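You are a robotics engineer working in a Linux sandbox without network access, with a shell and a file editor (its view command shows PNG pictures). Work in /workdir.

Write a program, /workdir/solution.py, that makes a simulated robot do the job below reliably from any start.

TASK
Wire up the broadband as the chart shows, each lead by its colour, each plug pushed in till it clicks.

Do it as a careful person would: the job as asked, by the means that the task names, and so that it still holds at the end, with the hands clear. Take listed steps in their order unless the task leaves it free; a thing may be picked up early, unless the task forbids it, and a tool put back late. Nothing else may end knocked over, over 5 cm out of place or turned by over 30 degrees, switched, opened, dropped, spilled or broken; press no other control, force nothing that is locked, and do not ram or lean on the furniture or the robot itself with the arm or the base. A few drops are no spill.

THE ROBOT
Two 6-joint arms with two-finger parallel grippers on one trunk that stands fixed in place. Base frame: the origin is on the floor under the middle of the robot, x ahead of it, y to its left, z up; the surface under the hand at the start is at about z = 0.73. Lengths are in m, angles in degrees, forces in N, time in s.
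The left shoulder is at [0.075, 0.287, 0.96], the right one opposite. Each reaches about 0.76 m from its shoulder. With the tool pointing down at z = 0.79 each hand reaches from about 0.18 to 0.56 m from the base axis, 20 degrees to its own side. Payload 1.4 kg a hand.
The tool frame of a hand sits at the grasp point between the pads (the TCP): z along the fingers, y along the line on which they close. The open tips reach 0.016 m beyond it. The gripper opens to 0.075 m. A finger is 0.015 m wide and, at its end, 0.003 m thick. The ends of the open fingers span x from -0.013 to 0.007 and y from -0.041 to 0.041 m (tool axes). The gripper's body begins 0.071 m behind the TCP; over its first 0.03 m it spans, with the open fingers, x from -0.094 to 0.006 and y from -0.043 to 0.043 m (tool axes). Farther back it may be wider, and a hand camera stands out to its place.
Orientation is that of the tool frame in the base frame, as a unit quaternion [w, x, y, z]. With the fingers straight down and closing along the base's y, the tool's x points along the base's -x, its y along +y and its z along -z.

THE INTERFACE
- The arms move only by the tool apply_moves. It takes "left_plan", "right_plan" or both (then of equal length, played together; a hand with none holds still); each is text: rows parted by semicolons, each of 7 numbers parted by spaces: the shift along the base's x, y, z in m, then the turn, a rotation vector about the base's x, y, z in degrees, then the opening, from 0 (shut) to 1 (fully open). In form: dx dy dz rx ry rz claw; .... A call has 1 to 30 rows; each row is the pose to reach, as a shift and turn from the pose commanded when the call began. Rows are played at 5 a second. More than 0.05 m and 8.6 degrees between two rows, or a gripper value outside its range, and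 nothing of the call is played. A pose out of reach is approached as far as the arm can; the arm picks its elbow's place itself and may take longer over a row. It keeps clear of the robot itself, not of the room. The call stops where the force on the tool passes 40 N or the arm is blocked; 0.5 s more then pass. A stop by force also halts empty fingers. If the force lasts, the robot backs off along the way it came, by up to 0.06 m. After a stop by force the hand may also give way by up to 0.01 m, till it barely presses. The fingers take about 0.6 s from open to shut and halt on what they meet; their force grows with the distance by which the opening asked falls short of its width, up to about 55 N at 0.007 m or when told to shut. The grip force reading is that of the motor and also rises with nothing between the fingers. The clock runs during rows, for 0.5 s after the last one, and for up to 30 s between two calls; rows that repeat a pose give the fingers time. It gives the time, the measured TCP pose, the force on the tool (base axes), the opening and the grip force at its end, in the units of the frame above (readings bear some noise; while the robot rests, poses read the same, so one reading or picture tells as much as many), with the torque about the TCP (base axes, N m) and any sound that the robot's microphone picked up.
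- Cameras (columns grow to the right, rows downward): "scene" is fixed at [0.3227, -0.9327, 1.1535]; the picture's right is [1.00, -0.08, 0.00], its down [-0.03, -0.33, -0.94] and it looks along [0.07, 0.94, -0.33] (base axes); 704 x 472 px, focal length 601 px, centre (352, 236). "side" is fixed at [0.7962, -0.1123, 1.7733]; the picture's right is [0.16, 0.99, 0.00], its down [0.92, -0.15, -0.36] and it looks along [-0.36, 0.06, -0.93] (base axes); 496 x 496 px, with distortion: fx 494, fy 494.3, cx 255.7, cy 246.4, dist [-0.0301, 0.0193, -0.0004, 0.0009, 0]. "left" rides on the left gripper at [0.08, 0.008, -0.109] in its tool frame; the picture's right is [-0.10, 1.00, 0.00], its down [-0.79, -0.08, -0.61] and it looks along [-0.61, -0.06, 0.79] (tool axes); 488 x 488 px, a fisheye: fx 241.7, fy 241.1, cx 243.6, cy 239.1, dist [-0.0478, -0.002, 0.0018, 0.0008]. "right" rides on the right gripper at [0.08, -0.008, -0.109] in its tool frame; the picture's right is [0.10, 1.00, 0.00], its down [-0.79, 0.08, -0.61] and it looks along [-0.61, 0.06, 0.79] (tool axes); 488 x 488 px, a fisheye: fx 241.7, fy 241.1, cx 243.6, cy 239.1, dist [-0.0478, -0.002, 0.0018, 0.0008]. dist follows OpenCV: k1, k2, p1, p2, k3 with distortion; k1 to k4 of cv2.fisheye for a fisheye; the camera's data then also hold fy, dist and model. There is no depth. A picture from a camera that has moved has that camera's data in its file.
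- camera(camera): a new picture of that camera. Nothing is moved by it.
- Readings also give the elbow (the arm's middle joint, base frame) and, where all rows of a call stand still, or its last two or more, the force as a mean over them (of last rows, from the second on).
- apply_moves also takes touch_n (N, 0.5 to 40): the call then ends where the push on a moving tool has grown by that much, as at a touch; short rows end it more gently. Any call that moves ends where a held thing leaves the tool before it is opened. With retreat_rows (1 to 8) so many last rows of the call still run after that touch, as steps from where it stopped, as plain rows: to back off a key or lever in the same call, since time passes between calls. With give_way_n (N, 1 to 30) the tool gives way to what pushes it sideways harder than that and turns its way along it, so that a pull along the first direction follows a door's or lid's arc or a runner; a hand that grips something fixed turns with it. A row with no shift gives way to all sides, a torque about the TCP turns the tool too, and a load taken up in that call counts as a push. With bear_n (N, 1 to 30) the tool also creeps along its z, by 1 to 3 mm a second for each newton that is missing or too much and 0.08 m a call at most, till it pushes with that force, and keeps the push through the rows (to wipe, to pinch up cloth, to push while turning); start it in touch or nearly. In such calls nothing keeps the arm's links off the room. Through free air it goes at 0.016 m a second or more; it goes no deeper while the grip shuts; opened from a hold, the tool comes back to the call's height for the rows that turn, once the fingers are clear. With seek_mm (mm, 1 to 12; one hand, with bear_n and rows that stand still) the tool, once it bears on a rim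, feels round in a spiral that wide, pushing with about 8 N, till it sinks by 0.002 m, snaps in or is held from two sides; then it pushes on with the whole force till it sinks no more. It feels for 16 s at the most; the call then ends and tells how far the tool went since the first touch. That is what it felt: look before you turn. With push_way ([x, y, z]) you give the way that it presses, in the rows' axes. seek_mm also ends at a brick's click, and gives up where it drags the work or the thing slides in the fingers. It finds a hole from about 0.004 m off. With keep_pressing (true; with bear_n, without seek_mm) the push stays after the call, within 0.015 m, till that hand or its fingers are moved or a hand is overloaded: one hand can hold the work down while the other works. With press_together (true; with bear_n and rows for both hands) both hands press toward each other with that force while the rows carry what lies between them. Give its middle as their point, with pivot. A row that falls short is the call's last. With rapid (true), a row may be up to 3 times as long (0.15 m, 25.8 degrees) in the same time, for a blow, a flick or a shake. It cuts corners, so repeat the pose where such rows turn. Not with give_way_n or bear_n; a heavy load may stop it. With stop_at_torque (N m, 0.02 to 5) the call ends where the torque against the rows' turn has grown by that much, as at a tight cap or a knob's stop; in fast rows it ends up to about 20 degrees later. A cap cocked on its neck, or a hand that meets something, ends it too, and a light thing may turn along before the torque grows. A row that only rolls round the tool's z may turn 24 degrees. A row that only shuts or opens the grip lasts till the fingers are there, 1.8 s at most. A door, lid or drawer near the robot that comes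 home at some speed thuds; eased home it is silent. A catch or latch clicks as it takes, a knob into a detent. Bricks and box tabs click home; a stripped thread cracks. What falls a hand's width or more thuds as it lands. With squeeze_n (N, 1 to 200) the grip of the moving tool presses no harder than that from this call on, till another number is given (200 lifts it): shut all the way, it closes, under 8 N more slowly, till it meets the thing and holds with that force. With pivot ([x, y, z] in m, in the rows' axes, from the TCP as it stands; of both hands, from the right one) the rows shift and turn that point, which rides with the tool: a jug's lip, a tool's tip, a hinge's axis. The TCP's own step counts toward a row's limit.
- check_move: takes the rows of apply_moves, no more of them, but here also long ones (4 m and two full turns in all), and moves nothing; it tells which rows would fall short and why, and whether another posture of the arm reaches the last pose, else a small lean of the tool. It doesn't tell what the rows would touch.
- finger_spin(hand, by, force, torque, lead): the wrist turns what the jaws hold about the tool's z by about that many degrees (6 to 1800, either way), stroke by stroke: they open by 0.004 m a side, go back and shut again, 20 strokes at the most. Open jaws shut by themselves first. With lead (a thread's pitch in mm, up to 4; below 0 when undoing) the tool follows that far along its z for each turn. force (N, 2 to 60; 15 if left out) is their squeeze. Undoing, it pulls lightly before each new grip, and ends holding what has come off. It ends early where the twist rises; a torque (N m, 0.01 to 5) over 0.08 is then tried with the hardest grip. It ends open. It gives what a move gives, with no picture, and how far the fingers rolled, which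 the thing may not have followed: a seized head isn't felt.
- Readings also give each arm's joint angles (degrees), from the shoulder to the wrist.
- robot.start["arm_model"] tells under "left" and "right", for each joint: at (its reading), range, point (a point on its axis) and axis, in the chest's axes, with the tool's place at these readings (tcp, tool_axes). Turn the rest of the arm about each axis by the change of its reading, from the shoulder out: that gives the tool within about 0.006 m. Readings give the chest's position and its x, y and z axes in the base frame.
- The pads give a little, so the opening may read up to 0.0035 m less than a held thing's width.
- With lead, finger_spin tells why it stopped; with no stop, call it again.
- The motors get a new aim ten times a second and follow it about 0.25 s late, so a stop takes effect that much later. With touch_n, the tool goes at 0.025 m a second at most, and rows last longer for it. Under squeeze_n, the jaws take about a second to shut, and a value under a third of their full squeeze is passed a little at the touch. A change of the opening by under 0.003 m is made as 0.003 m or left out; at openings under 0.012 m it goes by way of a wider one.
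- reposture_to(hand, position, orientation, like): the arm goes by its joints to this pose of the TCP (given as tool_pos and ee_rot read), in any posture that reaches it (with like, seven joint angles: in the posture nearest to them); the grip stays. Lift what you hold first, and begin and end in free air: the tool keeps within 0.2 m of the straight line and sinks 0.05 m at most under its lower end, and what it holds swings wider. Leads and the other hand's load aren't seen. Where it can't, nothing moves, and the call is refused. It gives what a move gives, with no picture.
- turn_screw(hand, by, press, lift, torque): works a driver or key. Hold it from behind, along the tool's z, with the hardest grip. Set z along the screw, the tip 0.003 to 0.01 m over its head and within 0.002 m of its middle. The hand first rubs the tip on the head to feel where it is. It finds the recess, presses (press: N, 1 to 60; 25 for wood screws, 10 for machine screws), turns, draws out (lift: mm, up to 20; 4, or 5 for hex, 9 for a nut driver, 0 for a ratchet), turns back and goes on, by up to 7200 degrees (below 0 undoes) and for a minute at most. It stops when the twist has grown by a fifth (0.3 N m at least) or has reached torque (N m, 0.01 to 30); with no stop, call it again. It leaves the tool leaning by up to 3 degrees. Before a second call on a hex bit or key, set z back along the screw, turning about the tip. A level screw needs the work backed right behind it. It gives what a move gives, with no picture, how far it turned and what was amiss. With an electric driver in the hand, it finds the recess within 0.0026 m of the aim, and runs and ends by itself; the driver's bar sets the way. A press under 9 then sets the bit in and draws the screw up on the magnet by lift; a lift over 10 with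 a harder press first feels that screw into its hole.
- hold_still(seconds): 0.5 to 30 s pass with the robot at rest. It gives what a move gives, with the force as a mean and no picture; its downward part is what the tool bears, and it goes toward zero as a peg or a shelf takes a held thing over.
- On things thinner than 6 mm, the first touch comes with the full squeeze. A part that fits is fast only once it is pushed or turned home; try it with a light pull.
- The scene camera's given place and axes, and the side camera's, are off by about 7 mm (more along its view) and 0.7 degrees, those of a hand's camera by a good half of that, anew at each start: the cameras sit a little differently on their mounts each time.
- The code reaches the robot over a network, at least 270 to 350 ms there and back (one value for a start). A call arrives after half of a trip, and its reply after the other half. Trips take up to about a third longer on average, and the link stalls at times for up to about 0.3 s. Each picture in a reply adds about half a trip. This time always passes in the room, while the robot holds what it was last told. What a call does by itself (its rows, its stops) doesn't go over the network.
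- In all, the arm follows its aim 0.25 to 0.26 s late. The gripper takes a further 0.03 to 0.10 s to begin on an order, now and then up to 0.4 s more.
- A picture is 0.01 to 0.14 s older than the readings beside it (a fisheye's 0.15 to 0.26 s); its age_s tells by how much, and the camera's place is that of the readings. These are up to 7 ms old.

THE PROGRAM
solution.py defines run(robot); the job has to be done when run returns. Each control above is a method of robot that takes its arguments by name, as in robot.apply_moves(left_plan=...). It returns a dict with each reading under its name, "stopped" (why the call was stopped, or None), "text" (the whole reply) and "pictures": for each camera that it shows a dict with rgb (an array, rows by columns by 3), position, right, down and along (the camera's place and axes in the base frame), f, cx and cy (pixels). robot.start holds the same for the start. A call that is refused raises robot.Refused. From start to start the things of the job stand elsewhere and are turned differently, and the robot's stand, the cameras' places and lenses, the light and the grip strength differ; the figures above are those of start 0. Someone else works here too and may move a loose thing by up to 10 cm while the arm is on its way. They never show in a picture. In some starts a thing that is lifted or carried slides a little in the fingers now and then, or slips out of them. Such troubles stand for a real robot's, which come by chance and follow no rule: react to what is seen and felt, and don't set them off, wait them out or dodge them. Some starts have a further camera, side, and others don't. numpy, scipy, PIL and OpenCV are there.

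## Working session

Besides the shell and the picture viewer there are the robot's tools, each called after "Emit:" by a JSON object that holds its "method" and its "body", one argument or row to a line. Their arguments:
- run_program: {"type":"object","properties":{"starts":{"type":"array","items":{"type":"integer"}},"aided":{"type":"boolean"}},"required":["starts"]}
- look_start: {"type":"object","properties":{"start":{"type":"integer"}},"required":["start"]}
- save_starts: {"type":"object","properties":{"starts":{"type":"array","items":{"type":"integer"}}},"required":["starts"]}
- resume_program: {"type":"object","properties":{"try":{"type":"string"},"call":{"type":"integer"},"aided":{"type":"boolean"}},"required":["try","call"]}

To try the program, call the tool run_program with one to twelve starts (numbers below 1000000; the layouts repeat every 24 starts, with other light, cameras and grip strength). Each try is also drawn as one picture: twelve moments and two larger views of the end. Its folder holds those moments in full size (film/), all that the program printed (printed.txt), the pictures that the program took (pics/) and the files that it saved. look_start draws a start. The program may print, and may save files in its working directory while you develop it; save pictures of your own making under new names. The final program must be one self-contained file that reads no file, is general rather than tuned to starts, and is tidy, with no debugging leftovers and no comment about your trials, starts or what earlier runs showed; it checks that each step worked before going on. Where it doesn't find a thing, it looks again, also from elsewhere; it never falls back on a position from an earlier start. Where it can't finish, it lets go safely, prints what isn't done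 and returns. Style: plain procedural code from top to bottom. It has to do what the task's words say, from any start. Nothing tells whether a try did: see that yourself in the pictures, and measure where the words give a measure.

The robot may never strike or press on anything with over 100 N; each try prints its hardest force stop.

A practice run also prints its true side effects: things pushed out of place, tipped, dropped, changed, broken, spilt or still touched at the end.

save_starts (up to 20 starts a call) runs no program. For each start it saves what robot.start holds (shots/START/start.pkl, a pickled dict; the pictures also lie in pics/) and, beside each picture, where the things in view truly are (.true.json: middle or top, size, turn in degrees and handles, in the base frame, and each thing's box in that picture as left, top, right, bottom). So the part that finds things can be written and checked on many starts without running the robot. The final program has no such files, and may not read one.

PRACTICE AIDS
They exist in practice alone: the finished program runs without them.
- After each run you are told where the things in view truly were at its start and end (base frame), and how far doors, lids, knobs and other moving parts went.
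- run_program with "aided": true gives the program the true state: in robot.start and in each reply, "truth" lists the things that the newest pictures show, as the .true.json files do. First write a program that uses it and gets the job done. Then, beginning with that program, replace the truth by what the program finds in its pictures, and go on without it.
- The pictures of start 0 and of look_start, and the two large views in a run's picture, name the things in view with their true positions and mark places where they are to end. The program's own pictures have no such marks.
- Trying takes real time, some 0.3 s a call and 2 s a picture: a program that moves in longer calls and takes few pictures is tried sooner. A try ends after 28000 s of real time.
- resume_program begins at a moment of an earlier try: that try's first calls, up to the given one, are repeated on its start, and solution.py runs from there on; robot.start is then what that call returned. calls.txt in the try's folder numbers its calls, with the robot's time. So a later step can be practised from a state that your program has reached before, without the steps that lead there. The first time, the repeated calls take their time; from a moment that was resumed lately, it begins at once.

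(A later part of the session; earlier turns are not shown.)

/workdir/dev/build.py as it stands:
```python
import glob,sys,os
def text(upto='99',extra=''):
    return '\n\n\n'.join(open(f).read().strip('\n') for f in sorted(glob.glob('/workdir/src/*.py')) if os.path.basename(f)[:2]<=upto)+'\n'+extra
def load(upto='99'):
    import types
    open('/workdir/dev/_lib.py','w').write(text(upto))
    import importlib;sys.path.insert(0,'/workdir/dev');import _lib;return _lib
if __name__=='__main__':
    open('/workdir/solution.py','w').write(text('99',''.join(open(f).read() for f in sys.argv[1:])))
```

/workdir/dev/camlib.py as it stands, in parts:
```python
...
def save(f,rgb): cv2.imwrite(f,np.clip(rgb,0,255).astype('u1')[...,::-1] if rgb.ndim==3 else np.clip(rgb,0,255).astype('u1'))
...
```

Emit:
{"method": "resume_program", "body": {
  "try": "041_start319",
  "call": 350,
  "aided": true
}}

```text
start 319: the program ran to its end; ended at 640 s after 36 calls; force stops 1, the hardest at 40 N; side effects: none; picture: runs/042_start319/film.png
truly, at the start (base frame, m): yellow lead middle [0.347, 0.058, 0.732]; yellow plug middle [0.475, 0.091, 0.736], turned -98.0 degrees; yellow plug middle [0.463, -0.004, 0.736], turned -98.0 degrees; blue lead middle [0.327, 0.172, 0.732]; blue plug middle [0.431, 0.252, 0.736], turned -73.0 degrees; blue plug middle [0.459, 0.16, 0.736], turned -73.0 degrees; black lead middle [0.317, -0.354, 0.732]; black plug middle [0.39, -0.247, 0.736], turned -56.0 degrees; black plug middle [0.444, -0.326, 0.736], turned -56.0 degrees; red lead middle [0.355, 0.389, 0.732]; red plug middle [0.475, 0.444, 0.736], turned -87.0 degrees; red plug middle [0.48, 0.348, 0.736], turned -87.0 degrees; white lead middle [0.366,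 -0.183, 0.732]; white plug middle [0.477, -0.115, 0.735], turned -81.0 degrees; white plug middle [0.492, -0.21, 0.734], turned -81.0 degrees; thumb nut middle [0.33, -0.55, 0.741], turned -90.0 degrees
truly, at the end (base frame, m): yellow lead middle [0.49, 0.062, 0.752]; yellow plug middle [0.547, 0.165, 0.776], turned -90.0 degrees; yellow plug middle [0.649, 0.015, 0.776], turned -90.0 degrees; blue lead middle [0.439, -0.011, 0.751]; blue plug middle [0.547, 0.107, 0.776], turned -90.0 degrees; blue plug middle [0.547, -0.127, 0.776], turned -90.0 degrees; black lead middle [0.494, -0.137, 0.762]; black plug middle [0.648, -0.039, 0.776], turned -90.0 degrees; black plug middle [0.546, -0.272, 0.776], turned -90.0 degrees; red lead middle [0.428, 0.278, 0.752]; red plug middle [0.547, 0.34, 0.776], turned -90.0 degrees; red plug middle [0.547, 0.223, 0.776], turned -90.0 degrees; white lead middle [0.447, -0.216, 0.749]; white plug middle [0.525, -0.317, 0.737], turned -103.0 degrees; white plug middle [0.544, -0.183, 0.776], turned -90.0 degrees; thumb nut middle [0.4, -0.55, 0.741], turned -90.0 degrees
board True
stands out (np.float64(-0.75), np.float64(6.042699635801632))
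gripped True 14.6
before [([0.544, -0.328, 0.777], -90.0), ([0.544, -0.183, 0.776], -90.0)] latched count 0
pull -4 heard [] latched count 0 [([0.544, -0.328, 0.776], -90.0), ([0.544, -0.183, 0.776], -90.0)]
pull -8 heard [] latched count 0 [([0.544, -0.328, 0.776], -90.0), ([0.544, -0.183, 0.776], -90.0)]
pull -14 heard [] latched count 0 [([0.544, -0.328, 0.776], -90.0), ([0.544, -0.183, 0.776], -90.0)]
pull -20 heard [] latched count 0 [([0.544, -0.328, 0.776], -90.0), ([0.544, -0.183, 0.776], -90.0)]
pull -28 heard ['heard: pop'] latched count -1 [([0.538, -0.328, 0.774], -91.0), ([0.544, -0.183, 0.776], -90.0)]
```

Emit:
{"method": "resume_program", "body": {
  "try": "041_start322",
  "call": 565,
  "aided": true
}}

```text
start 322: the program ran to its end; ended at 1041 s after 38 calls; force stops 1, the hardest at 66 N; side effects: none; picture: runs/043_start322/film.png
truly, at the start (base frame, m): yellow lead middle [0.362, 0.042, 0.732]; yellow plug middle [0.459, 0.124, 0.736], turned -66.0 degrees; yellow plug middle [0.498, 0.036, 0.736], turned -66.0 degrees; blue lead middle [0.335, 0.304, 0.733]; blue plug middle [0.458, 0.322, 0.737], turned -107.0 degrees; blue plug middle [0.45, 0.229, 0.736], turned -104.0 degrees; black lead middle [0.221, -0.156, 0.727]; black plug middle [0.34, -0.121, 0.737], turned -103.0 degrees; black plug middle [0.34, -0.219, 0.736], turned -98.0 degrees; red lead middle [0.355, 0.397, 0.733]; red plug middle [0.468, 0.465, 0.736], turned -79.0 degrees; red plug middle [0.483, 0.372, 0.736], turned -82.0 degrees; white lead middle [0.286, -0.061, 0.733]; white plug middle [0.414, -0.009, 0.735], turned -84.0 degrees; white plug middle [0.398, -0.107, 0.734], turned -87.0 degrees
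truly, at the end (base frame, m): yellow lead middle [0.491, 0.104, 0.751]; yellow plug middle [0.547, 0.214, 0.776], turned -88.0 degrees; yellow plug middle [0.649, 0.065, 0.776], turned -90.0 degrees; blue lead middle [0.439, 0.042, 0.751]; blue plug middle [0.547, 0.157, 0.776], turned -90.0 degrees; blue plug middle [0.547, -0.077, 0.776], turned -91.0 degrees; black lead middle [0.497, -0.09, 0.753]; black plug middle [0.648, 0.011, 0.776], turned -90.0 degrees; black plug middle [0.546, -0.222, 0.776], turned -90.0 degrees; red lead middle [0.43, 0.322, 0.751]; red plug middle [0.547, 0.39, 0.776], turned -89.0 degrees; red plug middle [0.547, 0.273, 0.776], turned -89.0 degrees; white lead middle [0.437, -0.163, 0.744]; white plug middle [0.445, -0.302, 0.736], turned -141.0 degrees; white plug middle [0.544, -0.133, 0.775], turned -89.0 degrees; thumb nut middle [0.4, -0.5, 0.741], turned -90.0 degrees
board True
stands out (np.float64(1.0), np.float64(6.650852096919229))
gripped True 15.2
before [([0.545, -0.278, 0.776], -90.0), ([0.544, -0.133, 0.775], -89.0)] latched count 0
pull -4 heard [] latched count 0 [([0.545, -0.278, 0.776], -90.0), ([0.544, -0.133, 0.775], -89.0)]
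pull -8 heard [] latched count 0 [([0.545, -0.278, 0.776], -90.0), ([0.544, -0.133, 0.775], -89.0)]
pull -14 heard [] latched count 0 [([0.545, -0.278, 0.776], -90.0), ([0.544, -0.133, 0.775], -89.0)]
pull -20 heard [] latched count 0 [([0.543, -0.278, 0.776], -90.0), ([0.544, -0.133, 0.775], -89.0)]
pull -28 heard [] latched count -1 [([0.436, -0.283, 0.736], -89.0), ([0.544, -0.133, 0.775], -89.0)]
```

View /workdir/view/ends41.png

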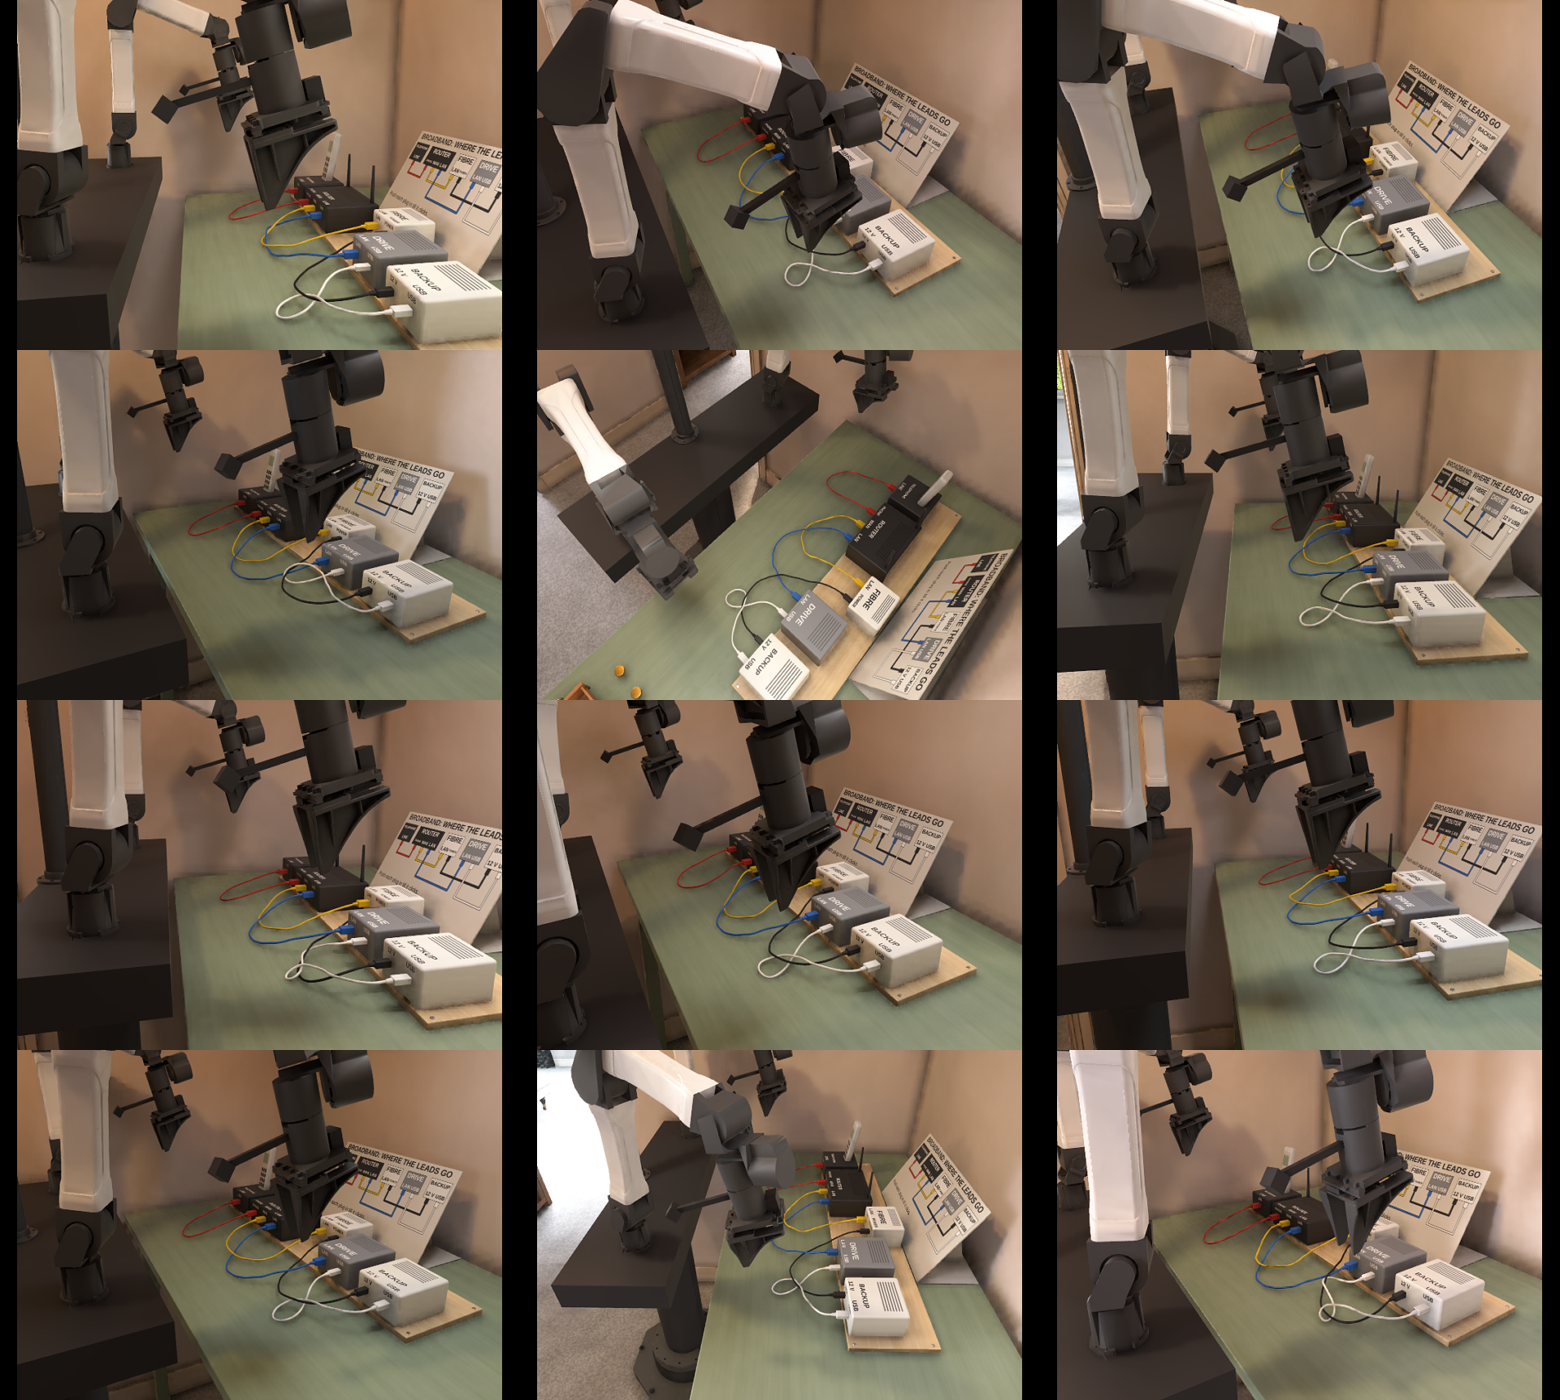

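```bash
cd /workdir; md5sum solution.py; python dev/build.py; md5sum solution.py dev/final_v9.py; n=0; for d in runs/040_* runs/041_*; do cmp -s $d/solution.py solution.py && n=$((n+1)); done; echo "identical to the file of $n tries"; cat runs/040_*/printed.txt runs/041_*/printed.txt | wc -c; grep -n -i -E "truth|open\(|pickle|imwrite|debug|trial" solution.py; grep -n "^def run\|^import\|^from" solution.py; python -c "import solution; print(solution.run)"
python - <<'E'
from PIL import Image
import glob
ds=sorted(glob.glob('runs/040_start*'))
W,H=520,350
m=Image.new('RGB',(W*3,H*4))
for i,d in enumerate(ds):
    f=sorted(glob.glob(d+'/film/*.png'))[-1]
    m.paste(Image.open(f).convert('RGB').resize((W,H)),(W*(i%3),H*(i//3)))
m.save('view/ends40.png')
E
```

```text
50727c69b6f45c004898b9905471ed26  solution.py
7eba1c6cadb64eac734fa69dc2c2b6cc  solution.py
7eba1c6cadb64eac734fa69dc2c2b6cc  dev/final_v9.py
identical to the file of 24 tries
0
7:import collections
8:import functools
9:import itertools
10:from types import SimpleNamespace
12:import cv2
13:import numpy as np
14:from scipy.ndimage import gaussian_filter1d
15:from scipy.spatial.transform import Rotation
1844:def run(robot):
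<function run at 0x7fd4d0275940>
```

View /workdir/view/ends40.png

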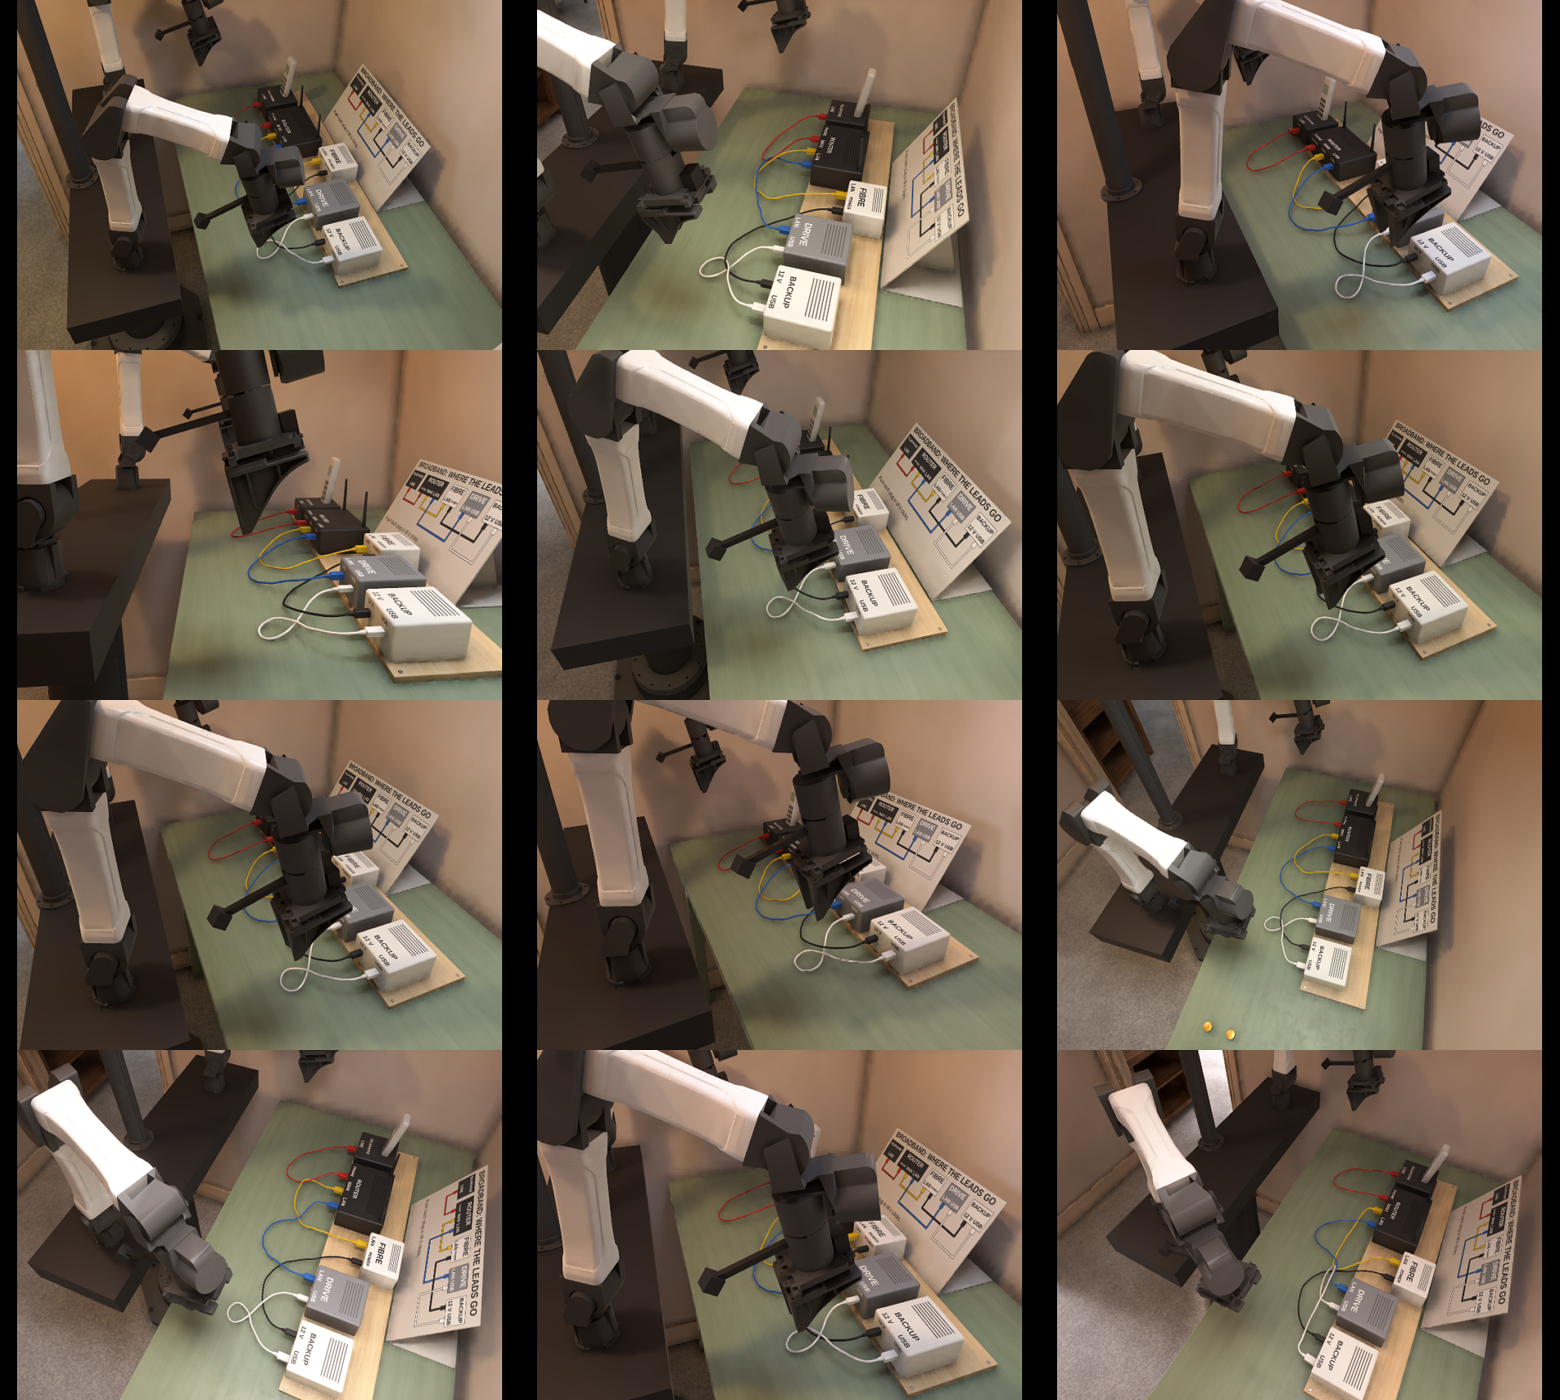

